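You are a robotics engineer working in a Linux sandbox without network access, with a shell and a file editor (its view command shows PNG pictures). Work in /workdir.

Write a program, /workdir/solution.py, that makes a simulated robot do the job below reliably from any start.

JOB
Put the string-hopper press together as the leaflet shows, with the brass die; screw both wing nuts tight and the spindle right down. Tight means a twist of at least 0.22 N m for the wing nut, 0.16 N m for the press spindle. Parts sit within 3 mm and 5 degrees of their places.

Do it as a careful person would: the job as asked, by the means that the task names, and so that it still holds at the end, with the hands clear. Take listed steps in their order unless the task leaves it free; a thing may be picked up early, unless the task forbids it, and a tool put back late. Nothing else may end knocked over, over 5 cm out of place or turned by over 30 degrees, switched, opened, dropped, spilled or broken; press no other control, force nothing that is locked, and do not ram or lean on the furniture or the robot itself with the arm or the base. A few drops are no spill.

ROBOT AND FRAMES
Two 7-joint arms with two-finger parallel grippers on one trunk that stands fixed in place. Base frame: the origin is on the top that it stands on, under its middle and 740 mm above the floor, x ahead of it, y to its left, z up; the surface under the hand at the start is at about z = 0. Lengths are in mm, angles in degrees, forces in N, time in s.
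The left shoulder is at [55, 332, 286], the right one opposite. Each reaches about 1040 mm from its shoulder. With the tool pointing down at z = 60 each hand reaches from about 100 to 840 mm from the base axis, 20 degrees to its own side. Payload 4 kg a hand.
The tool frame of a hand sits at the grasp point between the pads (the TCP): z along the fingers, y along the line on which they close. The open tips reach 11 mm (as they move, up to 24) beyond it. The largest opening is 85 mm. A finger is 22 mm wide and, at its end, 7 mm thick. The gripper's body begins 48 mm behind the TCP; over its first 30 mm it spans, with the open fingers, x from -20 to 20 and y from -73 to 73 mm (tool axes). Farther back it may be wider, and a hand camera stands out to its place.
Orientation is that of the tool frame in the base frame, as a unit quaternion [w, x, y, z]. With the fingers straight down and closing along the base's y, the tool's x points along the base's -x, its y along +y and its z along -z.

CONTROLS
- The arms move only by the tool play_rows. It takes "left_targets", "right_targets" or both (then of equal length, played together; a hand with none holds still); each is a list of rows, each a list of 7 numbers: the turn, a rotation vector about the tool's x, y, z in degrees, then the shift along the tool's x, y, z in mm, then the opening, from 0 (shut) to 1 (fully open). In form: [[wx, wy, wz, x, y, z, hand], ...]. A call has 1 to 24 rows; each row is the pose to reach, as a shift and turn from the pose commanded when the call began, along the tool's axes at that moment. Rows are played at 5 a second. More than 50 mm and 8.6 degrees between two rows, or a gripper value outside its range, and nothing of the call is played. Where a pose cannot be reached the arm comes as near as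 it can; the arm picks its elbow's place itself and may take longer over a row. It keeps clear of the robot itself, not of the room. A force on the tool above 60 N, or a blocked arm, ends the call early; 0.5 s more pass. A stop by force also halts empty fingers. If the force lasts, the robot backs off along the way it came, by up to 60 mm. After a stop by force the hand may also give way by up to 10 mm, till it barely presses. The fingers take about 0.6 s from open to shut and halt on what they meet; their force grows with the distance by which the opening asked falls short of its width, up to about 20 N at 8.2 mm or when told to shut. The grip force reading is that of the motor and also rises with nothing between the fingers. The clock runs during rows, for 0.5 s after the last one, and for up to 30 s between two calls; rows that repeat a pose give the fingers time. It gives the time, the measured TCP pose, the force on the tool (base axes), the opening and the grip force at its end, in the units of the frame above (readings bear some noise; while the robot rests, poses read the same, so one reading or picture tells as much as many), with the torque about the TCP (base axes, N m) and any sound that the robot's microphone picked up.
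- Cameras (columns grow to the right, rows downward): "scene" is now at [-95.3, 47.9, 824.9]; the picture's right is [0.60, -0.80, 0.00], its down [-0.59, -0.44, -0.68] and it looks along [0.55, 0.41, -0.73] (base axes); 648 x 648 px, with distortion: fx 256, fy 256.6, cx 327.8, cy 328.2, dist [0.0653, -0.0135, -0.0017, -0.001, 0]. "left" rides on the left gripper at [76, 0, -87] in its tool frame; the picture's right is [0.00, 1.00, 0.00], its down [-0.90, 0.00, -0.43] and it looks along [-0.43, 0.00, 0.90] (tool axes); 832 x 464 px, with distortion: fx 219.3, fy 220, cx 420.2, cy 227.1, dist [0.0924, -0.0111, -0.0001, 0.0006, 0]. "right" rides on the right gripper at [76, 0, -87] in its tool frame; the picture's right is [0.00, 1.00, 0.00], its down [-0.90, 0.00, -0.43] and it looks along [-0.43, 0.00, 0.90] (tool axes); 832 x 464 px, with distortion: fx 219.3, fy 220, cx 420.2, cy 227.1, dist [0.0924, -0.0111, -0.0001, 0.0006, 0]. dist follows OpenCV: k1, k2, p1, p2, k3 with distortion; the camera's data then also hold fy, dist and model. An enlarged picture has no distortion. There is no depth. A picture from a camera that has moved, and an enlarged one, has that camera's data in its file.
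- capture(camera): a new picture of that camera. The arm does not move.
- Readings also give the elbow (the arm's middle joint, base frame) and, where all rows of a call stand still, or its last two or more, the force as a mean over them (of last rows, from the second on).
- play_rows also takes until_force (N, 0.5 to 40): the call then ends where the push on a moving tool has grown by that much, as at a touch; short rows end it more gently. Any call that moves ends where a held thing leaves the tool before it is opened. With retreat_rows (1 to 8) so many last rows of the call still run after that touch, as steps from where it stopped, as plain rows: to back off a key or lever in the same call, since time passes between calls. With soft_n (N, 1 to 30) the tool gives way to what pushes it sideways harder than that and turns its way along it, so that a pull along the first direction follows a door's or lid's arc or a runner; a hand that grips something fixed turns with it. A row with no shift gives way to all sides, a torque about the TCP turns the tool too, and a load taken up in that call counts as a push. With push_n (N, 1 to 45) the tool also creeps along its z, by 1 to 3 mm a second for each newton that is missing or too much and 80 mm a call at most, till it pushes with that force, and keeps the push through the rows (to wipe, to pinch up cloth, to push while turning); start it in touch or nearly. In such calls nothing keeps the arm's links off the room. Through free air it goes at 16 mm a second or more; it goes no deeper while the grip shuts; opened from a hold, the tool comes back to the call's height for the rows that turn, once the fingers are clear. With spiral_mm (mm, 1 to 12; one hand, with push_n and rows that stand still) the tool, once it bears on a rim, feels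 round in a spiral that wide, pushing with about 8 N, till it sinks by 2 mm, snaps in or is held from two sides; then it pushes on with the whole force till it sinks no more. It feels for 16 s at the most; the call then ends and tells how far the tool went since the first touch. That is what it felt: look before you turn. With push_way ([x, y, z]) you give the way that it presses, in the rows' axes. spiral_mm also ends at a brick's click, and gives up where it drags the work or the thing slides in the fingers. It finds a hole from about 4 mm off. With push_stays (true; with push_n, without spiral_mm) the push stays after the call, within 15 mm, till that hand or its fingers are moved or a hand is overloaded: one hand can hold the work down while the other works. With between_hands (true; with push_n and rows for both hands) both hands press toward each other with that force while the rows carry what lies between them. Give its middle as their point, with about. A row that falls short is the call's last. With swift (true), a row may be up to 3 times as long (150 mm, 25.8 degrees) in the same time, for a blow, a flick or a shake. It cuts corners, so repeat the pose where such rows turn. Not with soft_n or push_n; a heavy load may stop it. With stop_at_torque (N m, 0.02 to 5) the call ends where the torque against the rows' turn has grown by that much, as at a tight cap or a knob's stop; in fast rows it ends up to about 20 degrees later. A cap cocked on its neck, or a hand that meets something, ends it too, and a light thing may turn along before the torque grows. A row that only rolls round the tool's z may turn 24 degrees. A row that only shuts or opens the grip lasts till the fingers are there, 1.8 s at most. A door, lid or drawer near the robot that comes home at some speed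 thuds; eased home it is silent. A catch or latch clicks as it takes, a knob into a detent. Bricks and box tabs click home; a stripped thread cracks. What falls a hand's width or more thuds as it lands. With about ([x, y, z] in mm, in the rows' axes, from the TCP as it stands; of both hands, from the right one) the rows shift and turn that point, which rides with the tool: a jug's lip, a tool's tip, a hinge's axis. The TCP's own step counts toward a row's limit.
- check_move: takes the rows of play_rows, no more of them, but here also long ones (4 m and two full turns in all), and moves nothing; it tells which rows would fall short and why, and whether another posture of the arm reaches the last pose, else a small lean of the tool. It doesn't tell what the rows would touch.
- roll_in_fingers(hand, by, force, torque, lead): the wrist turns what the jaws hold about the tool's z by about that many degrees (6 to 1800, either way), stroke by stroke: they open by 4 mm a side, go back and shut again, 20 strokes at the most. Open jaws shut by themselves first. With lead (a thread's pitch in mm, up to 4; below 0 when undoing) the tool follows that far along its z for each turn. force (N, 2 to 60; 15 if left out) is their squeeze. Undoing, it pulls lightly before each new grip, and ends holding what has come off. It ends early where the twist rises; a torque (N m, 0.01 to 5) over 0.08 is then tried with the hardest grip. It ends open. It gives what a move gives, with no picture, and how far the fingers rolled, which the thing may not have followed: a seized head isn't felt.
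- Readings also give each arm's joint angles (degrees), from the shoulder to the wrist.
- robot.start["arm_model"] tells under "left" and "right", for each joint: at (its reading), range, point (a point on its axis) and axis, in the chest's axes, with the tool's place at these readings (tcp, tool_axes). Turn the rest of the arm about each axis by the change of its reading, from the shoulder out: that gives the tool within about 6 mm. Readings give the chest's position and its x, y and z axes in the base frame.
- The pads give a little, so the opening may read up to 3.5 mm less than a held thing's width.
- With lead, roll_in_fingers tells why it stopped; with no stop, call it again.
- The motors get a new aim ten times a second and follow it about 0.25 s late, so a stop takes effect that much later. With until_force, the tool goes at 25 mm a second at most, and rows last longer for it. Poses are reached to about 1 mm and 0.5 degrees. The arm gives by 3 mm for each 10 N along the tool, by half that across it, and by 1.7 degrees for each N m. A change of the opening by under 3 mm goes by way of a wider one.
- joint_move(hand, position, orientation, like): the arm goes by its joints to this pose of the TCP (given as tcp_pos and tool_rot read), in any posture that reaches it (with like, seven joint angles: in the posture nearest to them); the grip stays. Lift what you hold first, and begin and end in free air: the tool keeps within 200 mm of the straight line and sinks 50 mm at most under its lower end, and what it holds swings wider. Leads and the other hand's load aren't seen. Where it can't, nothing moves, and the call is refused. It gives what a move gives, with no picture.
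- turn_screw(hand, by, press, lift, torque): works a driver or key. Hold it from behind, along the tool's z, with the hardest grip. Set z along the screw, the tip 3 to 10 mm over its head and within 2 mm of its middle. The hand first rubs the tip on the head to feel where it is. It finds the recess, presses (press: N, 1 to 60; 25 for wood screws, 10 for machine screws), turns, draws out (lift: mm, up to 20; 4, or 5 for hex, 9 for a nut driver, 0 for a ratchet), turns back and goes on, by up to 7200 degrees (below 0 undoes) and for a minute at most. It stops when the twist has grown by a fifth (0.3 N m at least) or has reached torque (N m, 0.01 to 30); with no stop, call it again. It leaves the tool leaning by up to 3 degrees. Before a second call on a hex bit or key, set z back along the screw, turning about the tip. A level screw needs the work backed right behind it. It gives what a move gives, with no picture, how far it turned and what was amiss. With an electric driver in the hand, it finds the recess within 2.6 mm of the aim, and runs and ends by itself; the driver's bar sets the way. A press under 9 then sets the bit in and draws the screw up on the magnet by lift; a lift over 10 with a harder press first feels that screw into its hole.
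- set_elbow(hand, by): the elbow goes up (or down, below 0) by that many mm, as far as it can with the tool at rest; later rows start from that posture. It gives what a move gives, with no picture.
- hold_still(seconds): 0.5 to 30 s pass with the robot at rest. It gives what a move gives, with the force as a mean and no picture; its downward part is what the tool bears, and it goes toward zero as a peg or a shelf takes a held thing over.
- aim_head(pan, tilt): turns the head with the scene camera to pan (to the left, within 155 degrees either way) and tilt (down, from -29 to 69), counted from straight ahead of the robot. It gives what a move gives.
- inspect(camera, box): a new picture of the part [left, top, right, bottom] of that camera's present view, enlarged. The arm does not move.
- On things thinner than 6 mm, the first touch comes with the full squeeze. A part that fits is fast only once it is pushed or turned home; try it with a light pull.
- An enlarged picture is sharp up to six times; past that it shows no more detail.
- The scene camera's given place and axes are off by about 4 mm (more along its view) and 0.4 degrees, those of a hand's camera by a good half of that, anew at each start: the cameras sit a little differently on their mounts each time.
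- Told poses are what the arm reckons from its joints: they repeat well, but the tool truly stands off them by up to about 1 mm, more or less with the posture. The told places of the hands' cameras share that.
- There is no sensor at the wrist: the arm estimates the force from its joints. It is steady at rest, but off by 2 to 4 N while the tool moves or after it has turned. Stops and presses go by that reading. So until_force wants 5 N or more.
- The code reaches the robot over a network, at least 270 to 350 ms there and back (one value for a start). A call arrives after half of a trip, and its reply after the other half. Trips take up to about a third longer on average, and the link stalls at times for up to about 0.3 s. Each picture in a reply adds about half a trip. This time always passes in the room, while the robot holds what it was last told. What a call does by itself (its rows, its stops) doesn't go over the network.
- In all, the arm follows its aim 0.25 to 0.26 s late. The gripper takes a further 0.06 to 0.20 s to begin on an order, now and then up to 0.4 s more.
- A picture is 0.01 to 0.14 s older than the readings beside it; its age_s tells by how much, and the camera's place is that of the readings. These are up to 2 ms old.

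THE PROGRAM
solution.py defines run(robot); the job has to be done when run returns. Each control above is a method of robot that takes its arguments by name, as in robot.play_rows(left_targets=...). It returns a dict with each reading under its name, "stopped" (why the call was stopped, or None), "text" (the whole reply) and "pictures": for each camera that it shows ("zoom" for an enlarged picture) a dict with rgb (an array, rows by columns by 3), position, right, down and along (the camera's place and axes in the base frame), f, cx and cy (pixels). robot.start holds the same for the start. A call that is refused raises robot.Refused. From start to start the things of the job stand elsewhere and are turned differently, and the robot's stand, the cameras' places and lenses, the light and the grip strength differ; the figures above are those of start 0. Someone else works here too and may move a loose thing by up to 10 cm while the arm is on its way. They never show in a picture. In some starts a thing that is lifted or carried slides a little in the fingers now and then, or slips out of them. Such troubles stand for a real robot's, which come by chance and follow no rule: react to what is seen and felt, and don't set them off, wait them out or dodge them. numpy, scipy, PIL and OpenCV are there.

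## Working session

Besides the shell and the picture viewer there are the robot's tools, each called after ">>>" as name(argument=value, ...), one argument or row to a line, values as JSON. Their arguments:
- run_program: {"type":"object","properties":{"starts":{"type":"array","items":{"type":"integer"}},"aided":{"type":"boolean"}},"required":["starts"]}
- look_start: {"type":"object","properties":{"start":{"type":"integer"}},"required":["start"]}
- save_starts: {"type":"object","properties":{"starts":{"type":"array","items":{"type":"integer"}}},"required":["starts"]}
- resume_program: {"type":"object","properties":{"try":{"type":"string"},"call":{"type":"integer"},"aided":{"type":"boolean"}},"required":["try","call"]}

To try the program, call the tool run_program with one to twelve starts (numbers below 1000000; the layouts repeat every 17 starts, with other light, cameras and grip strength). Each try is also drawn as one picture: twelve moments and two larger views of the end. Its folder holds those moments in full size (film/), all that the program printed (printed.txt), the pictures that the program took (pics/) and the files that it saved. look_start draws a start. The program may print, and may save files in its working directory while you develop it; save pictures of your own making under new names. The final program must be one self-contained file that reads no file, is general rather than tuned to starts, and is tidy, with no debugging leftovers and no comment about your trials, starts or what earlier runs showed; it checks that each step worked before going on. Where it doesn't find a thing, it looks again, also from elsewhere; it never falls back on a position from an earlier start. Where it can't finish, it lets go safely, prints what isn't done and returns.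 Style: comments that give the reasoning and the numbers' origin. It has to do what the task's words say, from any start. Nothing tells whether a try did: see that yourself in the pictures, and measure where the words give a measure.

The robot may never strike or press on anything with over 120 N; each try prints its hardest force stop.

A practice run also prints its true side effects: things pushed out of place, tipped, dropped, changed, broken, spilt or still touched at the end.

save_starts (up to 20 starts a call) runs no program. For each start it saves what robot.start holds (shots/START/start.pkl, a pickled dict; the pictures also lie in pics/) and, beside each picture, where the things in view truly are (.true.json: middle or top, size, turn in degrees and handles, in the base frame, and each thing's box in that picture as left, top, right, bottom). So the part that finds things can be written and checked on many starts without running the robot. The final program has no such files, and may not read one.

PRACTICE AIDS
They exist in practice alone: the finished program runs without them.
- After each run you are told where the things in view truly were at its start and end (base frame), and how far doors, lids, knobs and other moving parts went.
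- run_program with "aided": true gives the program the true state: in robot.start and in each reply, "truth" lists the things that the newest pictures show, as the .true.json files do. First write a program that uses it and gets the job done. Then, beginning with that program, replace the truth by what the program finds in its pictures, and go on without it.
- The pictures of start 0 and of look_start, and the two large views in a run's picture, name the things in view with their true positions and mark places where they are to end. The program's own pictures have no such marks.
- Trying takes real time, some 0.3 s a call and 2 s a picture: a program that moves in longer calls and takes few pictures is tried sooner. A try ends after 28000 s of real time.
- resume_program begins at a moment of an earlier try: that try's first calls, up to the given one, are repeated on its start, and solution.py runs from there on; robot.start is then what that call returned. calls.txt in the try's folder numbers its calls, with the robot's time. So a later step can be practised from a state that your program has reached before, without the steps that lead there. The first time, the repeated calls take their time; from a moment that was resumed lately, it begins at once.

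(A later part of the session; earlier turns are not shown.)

>>> run_program(
  starts=[18,114,205,213,200,201,207,208,209,211,212,214],
  aided=true,
)

```text
start 18: the program ran to its end; ended at 1199 s after 585 calls; force stops 0; side effects: none; picture: runs/036_start18/film.png
truly, at the start (base frame, mm): press stand middle [332.0, 585.0, 97.0], turned 72.0 degrees; brass die middle [448.0, 735.0, 8.0], turned -45.0 degrees; press barrel middle [589.0, 630.0, 28.0], turned -105.0 degrees; wooden piston middle [528.0, 685.0, 36.0], turned -20.0 degrees; press bridge middle [493.0, 443.0, 11.0], turned 160.0 degrees; wing nut middle [217.0, 342.0, 12.0], turned -23.0 degrees; wing nut middle [379.0, 376.0, 12.0], turned -35.0 degrees; press spindle middle [392.0, 224.0, 13.0], turned -124.0 degrees; leaflet middle [252.0, -122.0, 133.0], turned -136.0 degrees; brown mailer tuck flap middle [166.0, 4.0, 2.0], turned to -0.0 degrees (shut 90.0, open 0.0); brown mailer left lid wing middle [184.0, 137.0, 2.0], turned to 0.0 degrees (shut 90.0, open 0.0); spindle holder middle [318.0, 325.0, 26.0], turned -135.0 degrees; leaflet middle [601.0, 240.0, 133.0], turned -131.0 degrees; brown mailer lid middle [108.0, 62.0, 2.0], turned to -0.0 degrees (shut 90.0, open 0.0); star die middle [626.0, 548.0, 8.0], turned 45.0 degrees; brown mailer left back ear middle [129.0, 206.0, 2.0], turned to 0.0 degrees (shut 90.0, open 0.0)
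truly, at the end (base frame, mm): press stand middle [332.0, 585.0, 97.0], turned 72.0 degrees; brass die middle [332.0, 585.0, 74.0], turned -94.0 degrees; press barrel middle [332.0, 585.0, 97.0], turned -92.0 degrees; wooden piston middle [332.0, 585.0, 105.0], turned -18.0 degrees; press bridge middle [333.0, 584.0, 180.0], turned 72.0 degrees; wing nut middle [310.0, 516.0, 197.0], turned -83.0 degrees; wing nut middle [354.0, 653.0, 197.0], turned 105.0 degrees; press spindle middle [333.0, 584.0, 188.0], turned -124.0 degrees; leaflet middle [252.0, -122.0, 133.0], turned -136.0 degrees; spindle holder middle [318.0, 325.0, 26.0], turned -135.0 degrees
truly, parts that move: brown mailer tuck flap turns from 90 (shut) to 0 (open) degrees: -0 at the start, -0 to -0 on the way, -0 at the end; brown mailer left lid wing turns from 90 (shut) to 0 (open) degrees: 0 at the start, 0 to 0 on the way, 0 at the end; brown mailer lid turns from 90 (shut) to 0 (open) degrees: -0 at the start, -0 to -0 on the way, -0 at the end; brown mailer left back ear turns from 90 (shut) to 0 (open) degrees: 0 at the start, 0 to 0 on the way, 0 at the end; brown mailer left inner wall turns from 90 (shut) to 0 (open) degrees: 0 at the start, 0 to 0 on the way, 0 at the end; brown mailer left front ear turns from 90 (shut) to 0 (open) degrees: -0 at the start, -0 to -0 on the way, -0 at the end; brown mailer left wall top turns from 90 (shut) to 0 (open) degrees: 0 at the start, 0 to 0 on the way, 0 at the end; brown mailer left outer wall turns from 90 (shut) to 0 (open) degrees: -0 at the start, -0 to -0 on the way, -0 at the end
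[140] piston: stopped in row 7 (left hand): the held thing left the tool; the commanded pose is now the measured one | [191] bridge: stopped in row 7 (left hand): the held thing left the tool; the commanded pose is now the measured one | [210] bridge: stopped in row 6 (left hand): the held thing left the tool; the commanded pose is now the measured one | [223] bridge: it is not where it was | [273] wing nut: it is not where it was | [585] The press is put together and tight. cpu 117 mem 189

start 114: the program ran to its end; ended at 1746 s after 1122 calls; force stops 0; side effects: none; picture: runs/036_start114/film.png
truly, at the start (base frame, mm): press stand middle [402.0, 511.0, 97.0], turned -47.0 degrees; brass die middle [213.0, 527.0, 8.0], turned 129.0 degrees; press barrel middle [471.0, 631.0, 28.0], turned 167.0 degrees; wooden piston middle [560.0, 694.0, 36.0], turned -98.0 degrees; press bridge middle [450.0, 326.0, 11.0], turned -130.0 degrees; wing nut middle [298.0, 412.0, 12.0], turned 136.0 degrees; wing nut middle [192.0, 453.0, 12.0], turned -72.0 degrees; press spindle middle [346.0, 208.0, 13.0], turned 61.0 degrees; leaflet middle [252.0, -122.0, 133.0], turned -136.0 degrees; spindle holder middle [318.0, 325.0, 26.0], turned -135.0 degrees; star die middle [626.0, 548.0, 8.0], turned 45.0 degrees; leaflet middle [672.0, 283.0, 133.0], turned -133.0 degrees; brown mailer tuck flap middle [166.0, 4.0, 2.0], turned to -0.0 degrees (shut 90.0, open 0.0); brown mailer left lid wing middle [184.0, 137.0, 2.0], turned to 0.0 degrees (shut 90.0, open 0.0); brown mailer lid middle [108.0, 62.0, 2.0], turned to -0.0 degrees (shut 90.0, open 0.0); lotus knob middle [665.0, 714.0, 27.0], turned 45.0 degrees
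truly, at the end (base frame, mm): press stand middle [402.0, 512.0, 97.0], turned -47.0 degrees; brass die middle [402.0, 511.0, 74.0], turned 60.0 degrees; press barrel middle [401.0, 512.0, 97.0], turned 123.0 degrees; wooden piston middle [400.0, 512.0, 105.0], turned 19.0 degrees; press bridge middle [469.0, 512.0, 28.0], turned 129.0 degrees; wing nut middle [298.0, 412.0, 12.0], turned 136.0 degrees; wing nut middle [192.0, 453.0, 12.0], turned -72.0 degrees; press spindle middle [346.0, 208.0, 13.0], turned 61.0 degrees; star die middle [626.0, 548.0, 8.0], turned 45.0 degrees; lotus knob middle [665.0, 714.0, 27.0], turned 45.0 degrees; oil cup middle [589.0, 775.0, 14.0], turned -105.0 degrees; leaflet middle [252.0, -122.0, 133.0], turned -136.0 degrees; leaflet middle [672.0, 283.0, 133.0], turned -133.0 degrees; oil cup middle [698.0, 785.0, 14.0], turned -150.0 degrees; oil cup middle [531.0, 839.0, 14.0], turned -160.0 degrees
truly, parts that move: brown mailer tuck flap turns from 90 (shut) to 0 (open) degrees: -0 at the start, -0 to -0 on the way, -0 at the end; brown mailer left lid wing turns from 90 (shut) to 0 (open) degrees: 0 at the start, 0 to 0 on the way, 0 at the end; brown mailer lid turns from 90 (shut) to 0 (open) degrees: -0 at the start, -0 to -0 on the way, -0 at the end; brown mailer left inner wall turns from 90 (shut) to 0 (open) degrees: 0 at the start, 0 to 0 on the way, 0 at the end; brown mailer left wall top turns from 90 (shut) to 0 (open) degrees: 0 at the start, 0 to 0 on the way, 0 at the end; brown mailer left front ear turns from 90 (shut) to 0 (open) degrees: -0 at the start, -0 to -0 on the way, -0 at the end; brown mailer left back ear turns from 90 (shut) to 0 (open) degrees: 0 at the start, 0 to 0 on the way, 0 at the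 end; brown mailer left outer wall turns from 90 (shut) to 0 (open) degrees: -0 at the start, -0 to -0 on the way, -0 at the end
ool; the commanded pose is now the measured one | [582] bridge: it is not where it was | [600] bridge: it is not where it was | [617] bridge: it is not where it was | [671] bridge: it is not where it was | [713] bridge: it is not where it was | [743] bridge: it is not where it was | [762] bridge: it is not where it was | [781] bridge: it is not where it was | [800] bridge: it is not where it was | [832] bridge: it is not where it was | [859] bridge: the fingers did not close on it | [880] bridge: it is not where it was | [927] bridge: the fingers did not close on it | [961] bridge: the fingers did not close on it | [978] bridge: it is not where it was | [1004] bridge: the fingers did not close on it | [1075] bridge: it is not where it was | [1117] bridge: it is not where it was | [1119] Stopped: the bridge would not go into its place | [1122] Not done: bridge, wing nut, wing nut, spindle cpu 475 mem 191

start 205: the program ran to its end; ended at 1070 s after 505 calls; force stops 0; side effects: none; picture: runs/036_start205/film.png
truly, at the start (base frame, mm): press stand middle [332.0, 585.0, 97.0], turned 72.0 degrees; brass die middle [448.0, 735.0, 8.0], turned -45.0 degrees; press barrel middle [589.0, 630.0, 28.0], turned -105.0 degrees; wooden piston middle [528.0, 685.0, 36.0], turned -20.0 degrees; press bridge middle [493.0, 443.0, 11.0], turned 160.0 degrees; wing nut middle [217.0, 342.0, 12.0], turned -23.0 degrees; wing nut middle [379.0, 376.0, 12.0], turned -35.0 degrees; press spindle middle [392.0, 224.0, 13.0], turned -124.0 degrees; leaflet middle [251.0, -123.0, 133.0], turned -136.0 degrees; spindle holder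 middle [318.0, 325.0, 26.0], turned -135.0 degrees; leaflet middle [601.0, 240.0, 133.0], turned -131.0 degrees; brown mailer tuck flap middle [166.0, 4.0, 2.0], turned to -0.0 degrees (shut 90.0, open 0.0); star die middle [626.0, 548.0, 8.0], turned 45.0 degrees; brown mailer left lid wing middle [184.0, 137.0, 2.0], turned to 0.0 degrees (shut 90.0, open 0.0); brown mailer lid middle [108.0, 62.0, 2.0], turned to -0.0 degrees (shut 90.0, open 0.0)
truly, at the end (base frame, mm): press stand middle [332.0, 585.0, 97.0], turned 72.0 degrees; brass die middle [332.0, 585.0, 74.0], turned -63.0 degrees; press barrel middle [332.0, 586.0, 97.0], turned -93.0 degrees; wooden piston middle [332.0, 586.0, 105.0], turned -84.0 degrees; press bridge middle [333.0, 585.0, 180.0], turned -108.0 degrees; wing nut middle [354.0, 653.0, 197.0], turned -82.0 degrees; wing nut middle [310.0, 516.0, 197.0], turned -80.0 degrees; press spindle middle [333.0, 585.0, 188.0], turned -119.0 degrees; leaflet middle [251.0, -123.0, 133.0], turned -136.0 degrees; spindle holder middle [318.0, 325.0, 26.0], turned -135.0 degrees
truly, parts that move: brown mailer tuck flap turns from 90 (shut) to 0 (open) degrees: -0 at the start, -0 to -0 on the way, -0 at the end; brown mailer left lid wing turns from 90 (shut) to 0 (open) degrees: 0 at the start, 0 to 0 on the way, 0 at the end; brown mailer lid turns from 90 (shut) to 0 (open) degrees: -0 at the start, -0 to -0 on the way, -0 at the end; brown mailer left inner wall turns from 90 (shut) to 0 (open) degrees: 0 at the start, 0 to 0 on the way, 0 at the end; brown mailer left front ear turns from 90 (shut) to 0 (open) degrees: -0 at the start, -0 to -0 on the way, -0 at the end; brown mailer left wall top turns from 90 (shut) to 0 (open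) degrees: 0 at the start, 0 to 0 on the way, 0 at the end; brown mailer left outer wall turns from 90 (shut) to 0 (open) degrees: -0 at the start, -0 to -0 on the way, -0 at the end; brown mailer left back ear turns from 90 (shut) to 0 (open) degrees: 0 at the start, 0 to 0 on the way, 0 at the end
[505] The press is put together and tight. cpu 104 mem 197

start 213: the program ran to its end; ended at 1135 s after 553 calls; force stops 0; side effects: none; picture: runs/036_start213/film.png
truly, at the start (base frame, mm): press stand middle [197.0, -400.0, 97.0], turned 85.0 degrees; press barrel middle [272.0, -569.0, 28.0], turned 174.0 degrees; wooden piston middle [65.0, -681.0, 36.0], turned 67.0 degrees; press bridge middle [319.0, -300.0, 11.0], turned -89.0 degrees; wing nut middle [356.0, -117.0, 12.0], turned 117.0 degrees; wing nut middle [249.0, -210.0, 12.0], turned 28.0 degrees; press spindle middle [72.0, -116.0, 13.0], turned 174.0 degrees; oil cup middle [318.0, -719.0, 14.0], turned 65.0 degrees; oil cup middle [232.0, -714.0, 14.0], turned 120.0 degrees; oil cup middle [319.0, -809.0, 14.0], turned 100.0 degrees; oil cup middle [240.0, -804.0, 14.0], turned 90.0 degrees; lotus knob middle [135.0, -725.0, 27.0], turned -90.0 degrees; brown mailer left front ear middle [326.0, 13.0, 2.0], turned to -0.0 degrees (shut 90.0, open 0.0); oil cup middle [162.0, -799.0, 14.0], turned 75.0 degrees; brown mailer left inner wall middle [240.0, -64.0, 2.0], turned to 0.0 degrees (shut 90.0, open 0.0); brown mailer left wall top middle [240.0, -30.0, 2.0], turned to 0.0 degrees (shut 90.0, open 0.0)
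truly, at the end (base frame, mm): press stand middle [197.0, -400.0, 97.0], turned 85.0 degrees; brass die middle [197.0, -400.0, 74.0], turned 74.0 degrees; press barrel middle [197.0, -399.0, 97.0], turned -146.0 degrees; wooden piston middle [197.0, -400.0, 105.0], turned 62.0 degrees; press bridge middle [196.0, -400.0, 180.0], turned 85.0 degrees; wing nut middle [190.0, -471.0, 197.0], turned 8.0 degrees; wing nut middle [204.0, -328.0, 197.0], turned -120.0 degrees; press spindle middle [196.0, -400.0, 188.0], turned 161.0 degrees; brown mailer right inner wall middle [240.0, 323.0, 2.0], turned to -0.0 degrees (shut 90.0, open 0.0); brown mailer right front ear middle [326.0, 247.0, 2.0], turned to 0.0 degrees (shut 90.0, open 0.0); brown mailer right wall top middle [240.0, 290.0, 2.0], turned to -0.0 degrees (shut 90.0, open 0.0); brown mailer right outer wall middle [240.0, 256.0, 2.0], turned to 0.0 degrees (shut 90.0, open 0.0); oil cup middle [232.0, -714.0, 14.0], turned 120.0 degrees; oil cup middle [318.0, -719.0, 14.0], turned 65.0 degrees
truly, parts that move: brown mailer left front ear turns from 90 (shut) to 0 (open) degrees: -0 at the start, -0 to -0 on the way, -0 at the end; brown mailer left inner wall turns from 90 (shut) to 0 (open) degrees: 0 at the start, 0 to 0.2 on the way, 0.1 at the end; brown mailer left wall top turns from 90 (shut) to 0 (open) degrees: 0 at the start, -0.2 to 0 on the way, -0.1 at the end; brown mailer front wall turns from 90 (shut) to 0 (open) degrees: 0 at the start, 0 to 0 on the way, 0 at the end; brown mailer left outer wall turns from 90 (shut) to 0 (open) degrees: -0 at the start, -0 to -0 on the way, -0 at the end; brown mailer back wall turns from 90 (shut) to 0 (open) degrees: -0 at the start, -0 to -0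 on the way, -0 at the end; brown mailer right front ear turns from 90 (shut) to 0 (open) degrees: -0 at the start, -0 to -0 on the way, 0 at the end; brown mailer right inner wall turns from 90 (shut) to 0 (open) degrees: 0 at the start, 0 to 0 on the way, -0 at the end
[247] wing nut: it has shifted in the fingers | [553] The press is put together and tight. cpu 105 mem 188

start 200: the program ran to its end; ended at 1857 s after 988 calls; force stops 0; side effects: none; picture: runs/036_start200/film.png
truly, at the start (base frame, mm): press stand middle [372.0, 546.0, 97.0], turned -143.0 degrees; brass die middle [157.0, 502.0, 8.0], turned -7.0 degrees; press barrel middle [381.0, 787.0, 28.0], turned 99.0 degrees; wooden piston middle [657.0, 645.0, 36.0], turned 139.0 degrees; press bridge middle [494.0, 468.0, 11.0], turned -141.0 degrees; wing nut middle [182.0, 366.0, 12.0], turned 64.0 degrees; wing nut middle [222.0, 433.0, 12.0], turned 169.0 degrees; press spindle middle [398.0, 322.0, 13.0], turned -42.0 degrees; leaflet middle [218.0, -91.0, 133.0], turned -135.0 degrees; brown mailer tuck flap middle [130.0, 39.0, 2.0], turned to -0.0 degrees (shut 90.0, open 0.0); oil cup middle [496.0, 874.0, 14.0], turned -160.0 degrees; brown mailer left lid wing middle [149.0, 172.0, 2.0], turned to 0.0 degrees (shut 90.0, open 0.0); oil cup middle [554.0, 810.0, 14.0], turned -105.0 degrees
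truly, at the end (base frame, mm): press stand middle [371.0, 546.0, 97.0], turned -143.0 degrees; brass die middle [371.0, 545.0, 74.0], turned 4.0 degrees; press barrel middle [371.0, 546.0, 97.0], turned 149.0 degrees; wooden piston middle [372.0, 546.0, 105.0], turned 101.0 degrees; press bridge middle [371.0, 546.0, 180.0], turned -143.0 degrees; wing nut middle [314.0, 502.0, 197.0], turned -81.0 degrees; wing nut middle [428.0, 590.0, 197.0], turned 96.0 degrees; press spindle middle [371.0, 546.0, 188.0], turned 55.0 degrees; spindle holder middle [283.0, 361.0, 26.0], turned -135.0 degrees; star die middle [591.0, 583.0, 8.0], turned 45.0 degrees; leaflet middle [218.0, -91.0, 133.0], turned -135.0 degrees; leaflet middle [622.0, 308.0, 133.0], turned -133.0 degrees
truly, parts that move: brown mailer tuck flap turns from 90 (shut) to 0 (open) degrees: -0 at the start, -0 to 0.1 on the way, 0.1 at the end; brown mailer left lid wing turns from 90 (shut) to 0 (open) degrees: 0 at the start, 0 to 0.2 on the way, 0.1 at the end; brown mailer left inner wall turns from 90 (shut) to 0 (open) degrees: 0 at the start, 0 to 0 on the way, 0 at the end; brown mailer left wall top turns from 90 (shut) to 0 (open) degrees: 0 at the start, 0 to 0 on the way, 0 at the end; brown mailer left front ear turns from 90 (shut) to 0 (open) degrees: -0 at the start, -0 to -0 on the way, 0 at the end; brown mailer left outer wall turns from 90 (shut) to 0 (open) degrees: -0 at the start, -0 to -0 on the way, 0 at the end; brown mailer left back ear turns from 90 (shut) to 0 (open) degrees: 0 at the start, 0 to 0.1 on the way, 0 at the end; brown mailer front wall turns from 90 (shut) to 0 (open) degrees: 0 at the start, 0 to 0 on the way, 0 at the end
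| [211] wing nut: stopped in row 8 (left hand): the held thing left the tool; the commanded pose is now the measured one | [235] wing nut: the fingers did not close on it | [279] wing nut: stopped in row 10 (left hand): the force on the tool changed by as much as was asked; the commanded pose now lies on the row's line, as far along as the tool got | [309] wing nut: the arm finds no way there | [334] wing nut: the arm fell short of its pose | [367] wing nut: the arm finds no way there | [443] wing nut: the arm finds no way there | [469] wing nut: stopped in row 3 (left hand): the held thing left the tool; the commanded pose is now the measured one | [492] wing nut: the fingers did not close on it | [609] wing nut: the fingers did not close on it | [629] wing nut: the fingers did not close on it | [655] wing nut: the fingers did not close on it | [988] The press is put together and tight. cpu 346 mem 307

start 201: the program ran to its end; ended at 1047 s after 509 calls; force stops 0; side effects: none; picture: runs/036_start201/film.png
truly, at the start (base frame, mm): press stand middle [343.0, 616.0, 97.0], turned 50.0 degrees; brass die middle [444.0, 795.0, 8.0], turned -108.0 degrees; press barrel middle [234.0, 705.0, 28.0], turned -45.0 degrees; wooden piston middle [304.0, 759.0, 36.0], turned -138.0 degrees; press bridge middle [436.0, 474.0, 11.0], turned 53.0 degrees; wing nut middle [179.0, 532.0, 12.0], turned -177.0 degrees; wing nut middle [236.0, 427.0, 12.0], turned 171.0 degrees; press spindle middle [398.0, 296.0, 13.0], turned -111.0 degrees; leaflet middle [218.0, -91.0, 133.0], turned -135.0 degrees; brown mailer tuck flap middle [130.0, 39.0, 2.0], turned to -0.0 degrees (shut 90.0, open 0.0); brown mailer left lid wing middle [149.0,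 172.0, 2.0], turned to 0.0 degrees (shut 90.0, open 0.0)
truly, at the end (base frame, mm): press stand middle [343.0, 616.0, 97.0], turned 50.0 degrees; brass die middle [343.0, 617.0, 74.0], turned -179.0 degrees; press barrel middle [343.0, 616.0, 97.0], turned -84.0 degrees; wooden piston middle [344.0, 616.0, 105.0], turned -88.0 degrees; press bridge middle [344.0, 617.0, 180.0], turned 50.0 degrees; wing nut middle [296.0, 561.0, 197.0], turned 111.0 degrees; wing nut middle [389.0, 671.0, 197.0], turned 104.0 degrees; press spindle middle [344.0, 617.0, 188.0], turned -106.0 degrees; spindle holder middle [283.0, 361.0, 26.0], turned -135.0 degrees; leaflet middle [218.0, -91.0, 133.0], turned -135.0 degrees; star die middle [591.0, 583.0, 8.0], turned 45.0 degrees
truly, parts that move: brown mailer tuck flap turns from 90 (shut) to 0 (open) degrees: -0 at the start, -0 to -0 on the way, -0 at the end; brown mailer left lid wing turns from 90 (shut) to 0 (open) degrees: 0 at the start, 0 to 0 on the way, 0 at the end; brown mailer left inner wall turns from 90 (shut) to 0 (open) degrees: 0 at the start, 0 to 0 on the way, 0 at the end; brown mailer left wall top turns from 90 (shut) to 0 (open) degrees: 0 at the start, 0 to 0 on the way, 0 at the end; brown mailer left front ear turns from 90 (shut) to 0 (open) degrees: -0 at the start, -0 to -0 on the way, -0 at the end; brown mailer left outer wall turns from 90 (shut) to 0 (open) degrees: -0 at the start, -0 to -0 on the way, -0 at the end; brown mailer left back ear turns from 90 (shut) to 0 (open) degrees: 0 at the start, 0 to 0 on the way, 0 at the end; brown mailer back wall turns from 90 (shut) to 0 (open) degrees: -0 at the start, -0 to -0 on the way, -0 at the end
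[201] wing nut: stopped in row 11 (left hand): the force on the tool changed by as much as was asked; the commanded pose now lies on the row's line, as far along as the tool got | [317] wing nut: stopped in row 2 (left hand): the held thing left the tool; the commanded pose is now the measured one | [509] The press is put together and tight. cpu 98 mem 191

start 207: the program ran to its end; ended at 1072 s after 504 calls; force stops 0; side effects: none; picture: runs/036_start207/film.png
truly, at the start (base frame, mm): press stand middle [373.0, 537.0, 97.0], turned -144.0 degrees; brass die middle [288.0, 673.0, 8.0], turned -93.0 degrees; press barrel middle [526.0, 734.0, 28.0], turned 50.0 degrees; wooden piston middle [460.0, 689.0, 36.0], turned -77.0 degrees; press bridge middle [499.0, 469.0, 11.0], turned 52.0 degrees; wing nut middle [169.0, 530.0, 12.0], turned -128.0 degrees; wing nut middle [176.0, 454.0, 12.0], turned -137.0 degrees; press spindle middle [317.0, 251.0, 13.0], turned 44.0 degrees; leaflet middle [218.0, -91.0, 133.0], turned -135.0 degrees; brown mailer tuck flap middle [130.0, 39.0, 2.0], turned to -0.0 degrees (shut 90.0, open 0.0); brown mailer left lid wing middle [149.0, 172.0, 2.0], turned to 0.0 degrees (shut 90.0, open 0.0); leaflet middle [595.0, 282.0, 133.0], turned -133.0 degrees; spindle holder middle [283.0, 361.0, 26.0], turned -135.0 degrees; brown mailer lid middle [72.0, 97.0, 2.0], turned to -0.0 degrees (shut 90.0, open 0.0)
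truly, at the end (base frame, mm): press stand middle [373.0, 537.0, 97.0], turned -144.0 degrees; brass die middle [373.0, 537.0, 74.0], turned -166.0 degrees; press barrel middle [373.0, 537.0, 97.0], turned -34.0 degrees; wooden piston middle [373.0, 537.0, 105.0], turned -42.0 degrees; press bridge middle [373.0, 538.0, 180.0], turned 36.0 degrees; wing nut middle [314.0, 495.0, 197.0], turned 92.0 degrees; wing nut middle [431.0, 580.0, 197.0], turned -89.0 degrees; press spindle middle [373.0, 538.0, 188.0], turned 45.0 degrees; spindle holder middle [283.0, 361.0, 26.0], turned -135.0 degrees; star die middle [591.0, 583.0, 8.0], turned 45.0 degrees; leaflet middle [595.0, 282.0, 133.0], turned -133.0 degrees; leaflet middle [218.0, -91.0, 133.0], turned -135.0 degrees
truly, parts that move: brown mailer tuck flap turns from 90 (shut) to 0 (open) degrees: -0 at the start, -0 to -0 on the way, -0 at the end; brown mailer left lid wing turns from 90 (shut) to 0 (open) degrees: 0 at the start, 0 to 0 on the way, 0 at the end; brown mailer lid turns from 90 (shut) to 0 (open) degrees: -0 at the start, -0 to -0 on the way, -0 at the end; brown mailer left inner wall turns from 90 (shut) to 0 (open) degrees: 0 at the start, 0 to 0 on the way, 0 at the end; brown mailer left front ear turns from 90 (shut) to 0 (open) degrees: -0 at the start, -0 to -0 on the way, -0 at the end; brown mailer left outer wall turns from 90 (shut) to 0 (open) degrees: -0 at the start, -0 to -0 on the way, -0 at the end; brown mailer left back ear turns from 90 (shut) to 0 (open) degrees: 0 at the start, 0 to 0 on the way, 0 at the end; brown mailer left wall top turns from 90 (shut) to 0 (open) degrees: 0 at the start, 0 to 0 on the way, 0 at the end
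[86] brass die: stopped in row 7 (left hand): the held thing left the tool; the commanded pose is now the measured one | [504] The press is put together and tight. cpu 106 mem 191

start 208: the program ran to its end; ended at 1107 s after 517 calls; force stops 0; side effects: none; picture: runs/036_start208/film.png
truly, at the start (base frame, mm): press stand middle [235.0, -215.0, 97.0], turned 89.0 degrees; brass die middle [370.0, -481.0, 8.0], turned 74.0 degrees; press barrel middle [388.0, -172.0, 28.0], turned -55.0 degrees; wooden piston middle [183.0, -510.0, 36.0], turned 76.0 degrees; press bridge middle [81.0, -189.0, 11.0], turned -124.0 degrees; wing nut middle [398.0, -54.0, 12.0], turned 22.0 degrees; wing nut middle [328.0, -32.0, 12.0], turned 178.0 degrees; press spindle middle [253.0, 18.0, 12.0], turned 158.0 degrees; oil cup middle [368.0, -569.0, 14.0], turned 65.0 degrees; oil cup middle [282.0, -564.0, 14.0], turned 120.0 degrees; oil cup middle [369.0, -659.0, 14.0], turned 100.0 degrees; oil cup middle [290.0, -653.0, 14.0], turned 90.0 degrees; oil cup middle [212.0, -649.0, 14.0], turned 75.0 degrees; brown mailer left inner wall middle [290.0, 86.0, 2.0], turned to -0.0 degrees (shut 90.0, open 0.0); brown mailer left front ear middle [376.0, 163.0, 2.0], turned to -0.0 degrees (shut 90.0, open 0.0); brown mailer left wall top middle [290.0, 120.0, 2.0], turned to -0.0 degrees (shut 90.0, open 0.0)
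truly, at the end (base frame, mm): press stand middle [235.0, -215.0, 97.0], turned 89.0 degrees; brass die middle [234.0, -216.0, 74.0], turned -137.0 degrees; press barrel middle [234.0, -216.0, 97.0], turned -70.0 degrees; wooden piston middle [234.0, -216.0, 105.0], turned 166.0 degrees; press bridge middle [235.0, -216.0, 180.0], turned 89.0 degrees; wing nut middle [234.0, -287.0, 197.0], turned 76.0 degrees; wing nut middle [236.0, -143.0, 197.0], turned 169.0 degrees; press spindle middle [235.0, -216.0, 188.0], turned 29.0 degrees; spindle holder middle [155.0, -55.0, 26.0], turned 90.0 degrees; brown mailer middle [290.0, 280.0, 2.0], turned 90.0 degrees; brown mailer front wall middle [377.0, 280.0, 2.0], turned to -0.0 degrees (shut 90.0, open 0.0); brown mailer right outer wall middle [290.0, 407.0, 2.0], turned to -0.0 degrees (shut 90.0, open 0.0); brown mailer right front ear middle [376.0, 397.0, 2.0], turned to -0.0 degrees (shut 90.0, open 0.0); brown mailer right wall top middle [290.0, 440.0, 2.0], turned to -0.0 degrees (shut 90.0, open 0.0); brown mailer back wall middle [203.0, 280.0, 2.0], turned to 0.0 degrees (shut 90.0, open 0.0); brown mailer right back ear middle [204.0, 397.0, 2.0], turned to 0.0 degrees (shut 90.0, open 0.0)
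truly, parts that move: brown mailer left inner wall turns from 90 (shut) to 0 (open) degrees: -0 at the start, -0 to -0 on the way, -0 at the end; brown mailer left front ear turns from 90 (shut) to 0 (open) degrees: -0 at the start, -0 to -0 on the way, -0 at the end; brown mailer left wall top turns from 90 (shut) to 0 (open) degrees: -0 at the start, -0 to -0 on the way, -0 at the end; brown mailer front wall turns from 90 (shut) to 0 (open) degrees: -0 at the start, -0 to -0 on the way, -0 at the end; brown mailer right outer wall turns from 90 (shut) to 0 (open) degrees: -0 at the start, -0 to -0 on the way, -0 at the end; brown mailer right front ear turns from 90 (shut) to 0 (open) degrees: -0 at the start, -0 to -0 on the way, -0 at the end; brown mailer right wall top turns from 90 (shut) to 0 (open) degrees: -0 at the start, -0 to -0 on the way, -0 at the end; brown mailer back wall turns from 90 (shut) to 0 (open) degrees: -0 at the start, -0 to -0 on the way, 0 at the end
[310] wing nut: the fingers did not close on it | [517] The press is put together and tight. cpu 97 mem 191

start 209: the program ran to its end; ended at 1231 s after 558 calls; force stops 0; side effects: none; picture: runs/036_start209/film.png
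truly, at the start (base frame, mm): press stand middle [377.0, 602.0, 97.0], turned 119.0 degrees; brass die middle [416.0, 783.0, 8.0], turned 176.0 degrees; press barrel middle [289.0, 766.0, 28.0], turned 90.0 degrees; wooden piston middle [503.0, 724.0, 36.0], turned 162.0 degrees; press bridge middle [473.0, 410.0, 11.0], turned 31.0 degrees; wing nut middle [195.0, 467.0, 12.0], turned -20.0 degrees; wing nut middle [242.0, 529.0, 12.0], turned -53.0 degrees; press spindle middle [361.0, 301.0, 13.0], turned 37.0 degrees; leaflet middle [218.0, -91.0, 133.0], turned -135.0 degrees; oil cup middle [496.0, 874.0, 14.0], turned -160.0 degrees; brown mailer tuck flap middle [130.0, 39.0, 2.0], turned to -0.0 degrees (shut 90.0, open 0.0); oil cup middle [554.0, 810.0, 14.0], turned -105.0 degrees
truly, at the end (base frame, mm): press stand middle [377.0, 602.0, 97.0], turned 118.0 degrees; brass die middle [378.0, 602.0, 74.0], turned -171.0 degrees; press barrel middle [379.0, 603.0, 97.0], turned 73.0 degrees; wooden piston middle [378.0, 603.0, 105.0], turned 145.0 degrees; press bridge middle [378.0, 602.0, 180.0], turned 118.0 degrees; wing nut middle [343.0, 665.0, 197.0], turned 110.0 degrees; wing nut middle [412.0, 539.0, 197.0], turned -88.0 degrees; press spindle middle [378.0, 602.0, 188.0], turned -137.0 degrees; star die middle [591.0, 583.0, 8.0], turned 45.0 degrees; spindle holder middle [283.0, 361.0, 26.0], turned -135.0 degrees; leaflet middle [218.0, -91.0, 133.0], turned -135.0 degrees; oil cup middle [554.0, 810.0, 14.0], turned -105.0 degrees; leaflet middle [635.0, 358.0, 133.0], turned -135.0 degrees; lotus knob middle [629.0, 749.0, 27.0], turned 45.0 degrees
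truly, parts that move: brown mailer tuck flap turns from 90 (shut) to 0 (open) degrees: -0 at the start, -0 to -0 on the way, -0 at the end; brown mailer left inner wall turns from 90 (shut) to 0 (open) degrees: 0 at the start, 0 to 0 on the way, 0 at the end; brown mailer left wall top turns from 90 (shut) to 0 (open) degrees: 0 at the start, 0 to 0 on the way, 0 at the end; brown mailer left back ear turns from 90 (shut) to 0 (open) degrees: 0 at the start, 0 to 0 on the way, 0 at the end; brown mailer left lid wing turns from 90 (shut) to 0 (open) degrees: 0 at the start, 0 to 0 on the way, 0 at the end; brown mailer left outer wall turns from 90 (shut) to 0 (open) degrees: -0 at the start, -0 to -0 on the way, -0 at the end; brown mailer left front ear turns from 90 (shut) to 0 (open) degrees: -0 at the start, -0 to -0 on the way, -0 at the end; brown mailer back wall turns from 90 (shut) to 0 (open) degrees: -0 at the start, -0 to -0 on the way, -0 at the end
[558] The press is put together and tight. cpu 106 mem 193

start 211: the program ran to its end; ended at 1291 s after 613 calls; force stops 0; side effects: none; picture: runs/036_start211/film.png
truly, at the start (base frame, mm): press stand middle [357.0, 548.0, 97.0], turned -135.0 degrees; brass die middle [477.0, 729.0, 8.0], turned 121.0 degrees; press barrel middle [305.0, 661.0, 28.0], turned 42.0 degrees; wooden piston middle [587.0, 699.0, 36.0], turned -87.0 degrees; press bridge middle [435.0, 419.0, 11.0], turned -102.0 degrees; wing nut middle [205.0, 490.0, 12.0], turned 158.0 degrees; press spindle middle [344.0, 266.0, 13.0], turned 104.0 degrees; leaflet middle [218.0, -91.0, 133.0], turned -135.0 degrees; leaflet middle [610.0, 284.0, 133.0], turned -136.0 degrees; spindle holder middle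 [283.0, 361.0, 26.0], turned -135.0 degrees; brown mailer tuck flap middle [130.0, 39.0, 2.0], turned to -0.0 degrees (shut 90.0, open 0.0); star die middle [591.0, 583.0, 8.0], turned 45.0 degrees; brown mailer left lid wing middle [149.0, 172.0, 2.0], turned to 0.0 degrees (shut 90.0, open 0.0); brown mailer lid middle [72.0, 97.0, 2.0], turned to -0.0 degrees (shut 90.0, open 0.0)
truly, at the end (base frame, mm): press stand middle [357.0, 548.0, 97.0], turned -135.0 degrees; brass die middle [357.0, 548.0, 74.0], turned 123.0 degrees; press barrel middle [358.0, 548.0, 97.0], turned -18.0 degrees; wooden piston middle [358.0, 549.0, 105.0], turned -148.0 degrees; press bridge middle [358.0, 548.0, 180.0], turned -135.0 degrees; wing nut middle [306.0, 497.0, 197.0], turned -93.0 degrees; wing nut middle [408.0, 599.0, 197.0], turned 97.0 degrees; press spindle middle [358.0, 548.0, 188.0], turned 43.0 degrees; spindle holder middle [283.0, 361.0, 26.0], turned -135.0 degrees; star die middle [591.0, 583.0, 8.0], turned 45.0 degrees; leaflet middle [218.0, -91.0, 133.0], turned -135.0 degrees
truly, parts that move: brown mailer tuck flap turns from 90 (shut) to 0 (open) degrees: -0 at the start, -0 to -0 on the way, -0 at the end; brown mailer left lid wing turns from 90 (shut) to 0 (open) degrees: 0 at the start, 0 to 0 on the way, 0 at the end; brown mailer lid turns from 90 (shut) to 0 (open) degrees: -0 at the start, -0 to -0 on the way, -0 at the end; brown mailer left inner wall turns from 90 (shut) to 0 (open) degrees: 0 at the start, 0 to 0 on the way, 0 at the end; brown mailer left wall top turns from 90 (shut) to 0 (open) degrees: 0 at the start, 0 to 0 on the way, 0 at the end; brown mailer left front ear turns from 90 (shut) to 0 (open) degrees: -0 at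 the start, -0 to -0 on the way, -0 at the end; brown mailer left outer wall turns from 90 (shut) to 0 (open) degrees: -0 at the start, -0 to -0 on the way, -0 at the end; brown mailer left back ear turns from 90 (shut) to 0 (open) degrees: 0 at the start, 0 to 0 on the way, 0 at the end
[201] wing nut: stopped in row 1 (left hand): the held thing left the tool; the commanded pose is now the measured one | [287] wing nut: stopped in row 6 (left hand): the held thing left the tool; the commanded pose is now the measured one | [613] The press is put together and tight. cpu 137 mem 202

start 212: the program ran to its end; ended at 1106 s after 541 calls; force stops 0; side effects: none; picture: runs/036_start212/film.png
truly, at the start (base frame, mm): press stand middle [367.0, 595.0, 97.0], turned -133.0 degrees; brass die middle [177.0, 575.0, 8.0], turned 141.0 degrees; press barrel middle [436.0, 762.0, 28.0], turned 14.0 degrees; wooden piston middle [523.0, 691.0, 36.0], turned 34.0 degrees; press bridge middle [430.0, 414.0, 11.0], turned -125.0 degrees; wing nut middle [204.0, 491.0, 12.0], turned 172.0 degrees; press spindle middle [317.0, 250.0, 13.0], turned -40.0 degrees; leaflet middle [218.0, -91.0, 133.0], turned -135.0 degrees; spindle holder middle [283.0, 361.0, 26.0], turned -135.0 degrees; leaflet middle [618.0, 368.0, 133.0], turned -138.0 degrees; star die middle [591.0, 583.0, 8.0], turned 45.0 degrees; brown mailer tuck flap middle [130.0, 39.0, 2.0], turned to -0.0 degrees (shut 90.0, open 0.0); brown mailer left lid wing middle [149.0, 172.0, 2.0], turned to 0.0 degrees (shut 90.0, open 0.0)
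truly, at the end (base frame, mm): press stand middle [368.0, 595.0, 97.0], turned -133.0 degrees; brass die middle [368.0, 596.0, 74.0], turned -173.0 degrees; press barrel middle [368.0, 596.0, 97.0], turned 16.0 degrees; wooden piston middle [369.0, 596.0, 105.0], turned -25.0 degrees; press bridge middle [368.0, 596.0, 180.0], turned -133.0 degrees; wing nut middle [318.0, 543.0, 197.0], turned -106.0 degrees; wing nut middle [417.0, 648.0, 197.0], turned -78.0 degrees; press spindle middle [368.0, 596.0, 188.0], turned 63.0 degrees; spindle holder middle [283.0, 361.0, 26.0], turned -135.0 degrees; star die middle [591.0, 583.0, 8.0], turned 45.0 degrees; leaflet middle [618.0, 368.0, 133.0], turned -138.0 degrees; leaflet middle [218.0, -91.0, 133.0], turned -135.0 degrees; oil cup middle [554.0, 810.0, 14.0], turned -105.0 degrees
truly, parts that move: brown mailer tuck flap turns from 90 (shut) to 0 (open) degrees: -0 at the start, -0 to -0 on the way, -0 at the end; brown mailer left lid wing turns from 90 (shut) to 0 (open) degrees: 0 at the start, 0 to 0 on the way, 0 at the end; brown mailer left inner wall turns from 90 (shut) to 0 (open) degrees: 0 at the start, 0 to 0 on the way, 0 at the end; brown mailer left front ear turns from 90 (shut) to 0 (open) degrees: -0 at the start, -0 to -0 on the way, -0 at the end; brown mailer left outer wall turns from 90 (shut) to 0 (open) degrees: -0 at the start, -0 to -0 on the way, -0 at the end; brown mailer left back ear turns from 90 (shut) to 0 (open) degrees: 0 at the start, 0 to 0 on the way, 0 at the end; brown mailer front wall turns from 90 (shut) to 0 (open) degrees: 0 at the start, 0 to 0 on the way, 0 at the end; brown mailer left wall top turns from 90 (shut) to 0 (open) degrees: 0 at the start, 0 to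 0 on the way, 0 at the end
[541] The press is put together and tight. cpu 118 mem 192

start 214: the program ran to its end; ended at 1264 s after 611 calls; force stops 0; side effects: none; picture: runs/036_start214/film.png
truly, at the start (base frame, mm): press stand middle [300.0, 600.0, 97.0], turned -94.0 degrees; brass die middle [372.0, 779.0, 8.0], turned 35.0 degrees; press barrel middle [438.0, 704.0, 28.0], turned 12.0 degrees; wooden piston middle [542.0, 652.0, 36.0], turned 9.0 degrees; press bridge middle [416.0, 343.0, 11.0], turned 46.0 degrees; wing nut middle [123.0, 548.0, 12.0], turned -90.0 degrees; wing nut middle [166.0, 388.0, 12.0], turned 136.0 degrees; press spindle middle [451.0, 487.0, 13.0], turned 46.0 degrees; leaflet middle [218.0, -91.0, 133.0], turned -135.0 degrees; spindle holder middle [283.0, 361.0, 26.0], turned -135.0 degrees; star die middle [591.0, 583.0, 8.0], turned 45.0 degrees; leaflet middle [666.0, 361.0, 133.0], turned -133.0 degrees; brown mailer tuck flap middle [130.0, 39.0, 2.0], turned to -0.0 degrees (shut 90.0, open 0.0); brown mailer left lid wing middle [149.0, 172.0, 2.0], turned to 0.0 degrees (shut 90.0, open 0.0)
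truly, at the end (base frame, mm): press stand middle [300.0, 600.0, 97.0], turned -94.0 degrees; brass die middle [300.0, 599.0, 74.0], turned 1.0 degrees; press barrel middle [300.0, 600.0, 97.0], turned -52.0 degrees; wooden piston middle [301.0, 600.0, 105.0], turned 5.0 degrees; press bridge middle [300.0, 600.0, 180.0], turned -93.0 degrees; wing nut middle [295.0, 528.0, 197.0], turned -114.0 degrees; wing nut middle [304.0, 671.0, 197.0], turned 115.0 degrees; press spindle middle [300.0, 600.0, 188.0], turned 69.0 degrees; spindle holder middle [283.0, 361.0, 26.0], turned -135.0 degrees; leaflet middle [218.0, -91.0, 133.0], turned -135.0 degrees
truly, parts that move: brown mailer tuck flap turns from 90 (shut) to 0 (open) degrees: -0 at the start, -0 to -0 on the way, -0 at the end; brown mailer left lid wing turns from 90 (shut) to 0 (open) degrees: 0 at the start, 0 to 0 on the way, 0 at the end; brown mailer left inner wall turns from 90 (shut) to 0 (open) degrees: 0 at the start, 0 to 0 on the way, 0 at the end; brown mailer left front ear turns from 90 (shut) to 0 (open) degrees: -0 at the start, -0 to -0 on the way, -0 at the end; brown mailer left outer wall turns from 90 (shut) to 0 (open) degrees: -0 at the start, -0 to -0 on the way, -0 at the end; brown mailer left back ear turns from 90 (shut) to 0 (open) degrees: 0 at the start, 0 to 0 on the way, 0 at the end; brown mailer left wall top turns from 90 (shut) to 0 (open) degrees: 0 at the start, 0 to 0 on the way, 0 at the end; brown mailer front wall turns from 90 (shut) to 0 (open) degrees: 0 at the start, 0 to 0 on the way, 0 at the end
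[170] bridge: it met something on its way in | [206] wing nut: the fingers did not close on it | [374] wing nut: stopped in row 7 (left hand): the held thing left the tool; the commanded pose is now the measured one | [482] spindle: it is not where it was | [611] The press is put together and tight. cpu 132 mem 189
```

```bash
cd /workdir; ls; ls runs | tail -30; wc -l src/*.py; cat mk.sh; cat lg.sh
```

```text
dev
lay.py
lg.sh
mk.sh
pics
runs
shots
solution.py
src
start0
032_start61
032_start72
033_start51
033_start53
033_start59
033_start60
033_start61
033_start72
034_start100
034_start102
034_start104
034_start106
034_start107
034_start113
034_start114
034_start18
034_start24
034_start31
036_start114
036_start18
036_start200
036_start201
036_start205
036_start207
036_start208
036_start209
036_start211
036_start212
036_start213
036_start214
   90 src/a_geometry.py
  186 src/b_solids.py
   78 src/c_parts.py
  100 src/d_views.py
  203 src/e_finding.py
  197 src/f_arm.py
   51 src/g_camera.py
  116 src/h_things.py
  148 src/i_room.py
  193 src/j_plan.py
  449 src/k_job.py
 1811 total
#!/bin/bash
# usage: mk.sh [until] [try call]
cd /workdir; cat src/*.py dev/harness.py > solution.py
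echo "UNTIL=${1:-0}; DROP=${DROP:-0}" >> solution.py
if [ -n "$2" ]; then echo "RESUME=('$2',$3)" >> solution.py; else echo "RESUME=None" >> solution.py; fi
python3 -c "import solution" && python3 -m pyflakes solution.py 2>/dev/null | head
#!/bin/bash
# lg.sh run from to [all]
awk -v a=$2 -v b=$3 '$1>=a && $1<=b' /workdir/runs/$1/log.txt | { if [ -z "$4" ]; then grep -v ' \. \(play\|hold\)'; else cat; fi; } | grep -v 'measure_grasp None\|let_go $' | sed 's/  */ /g; s/\[ /[/g; s/ \]/]/g; s/ best .* m0/ m0/' | cut -c1-230
```

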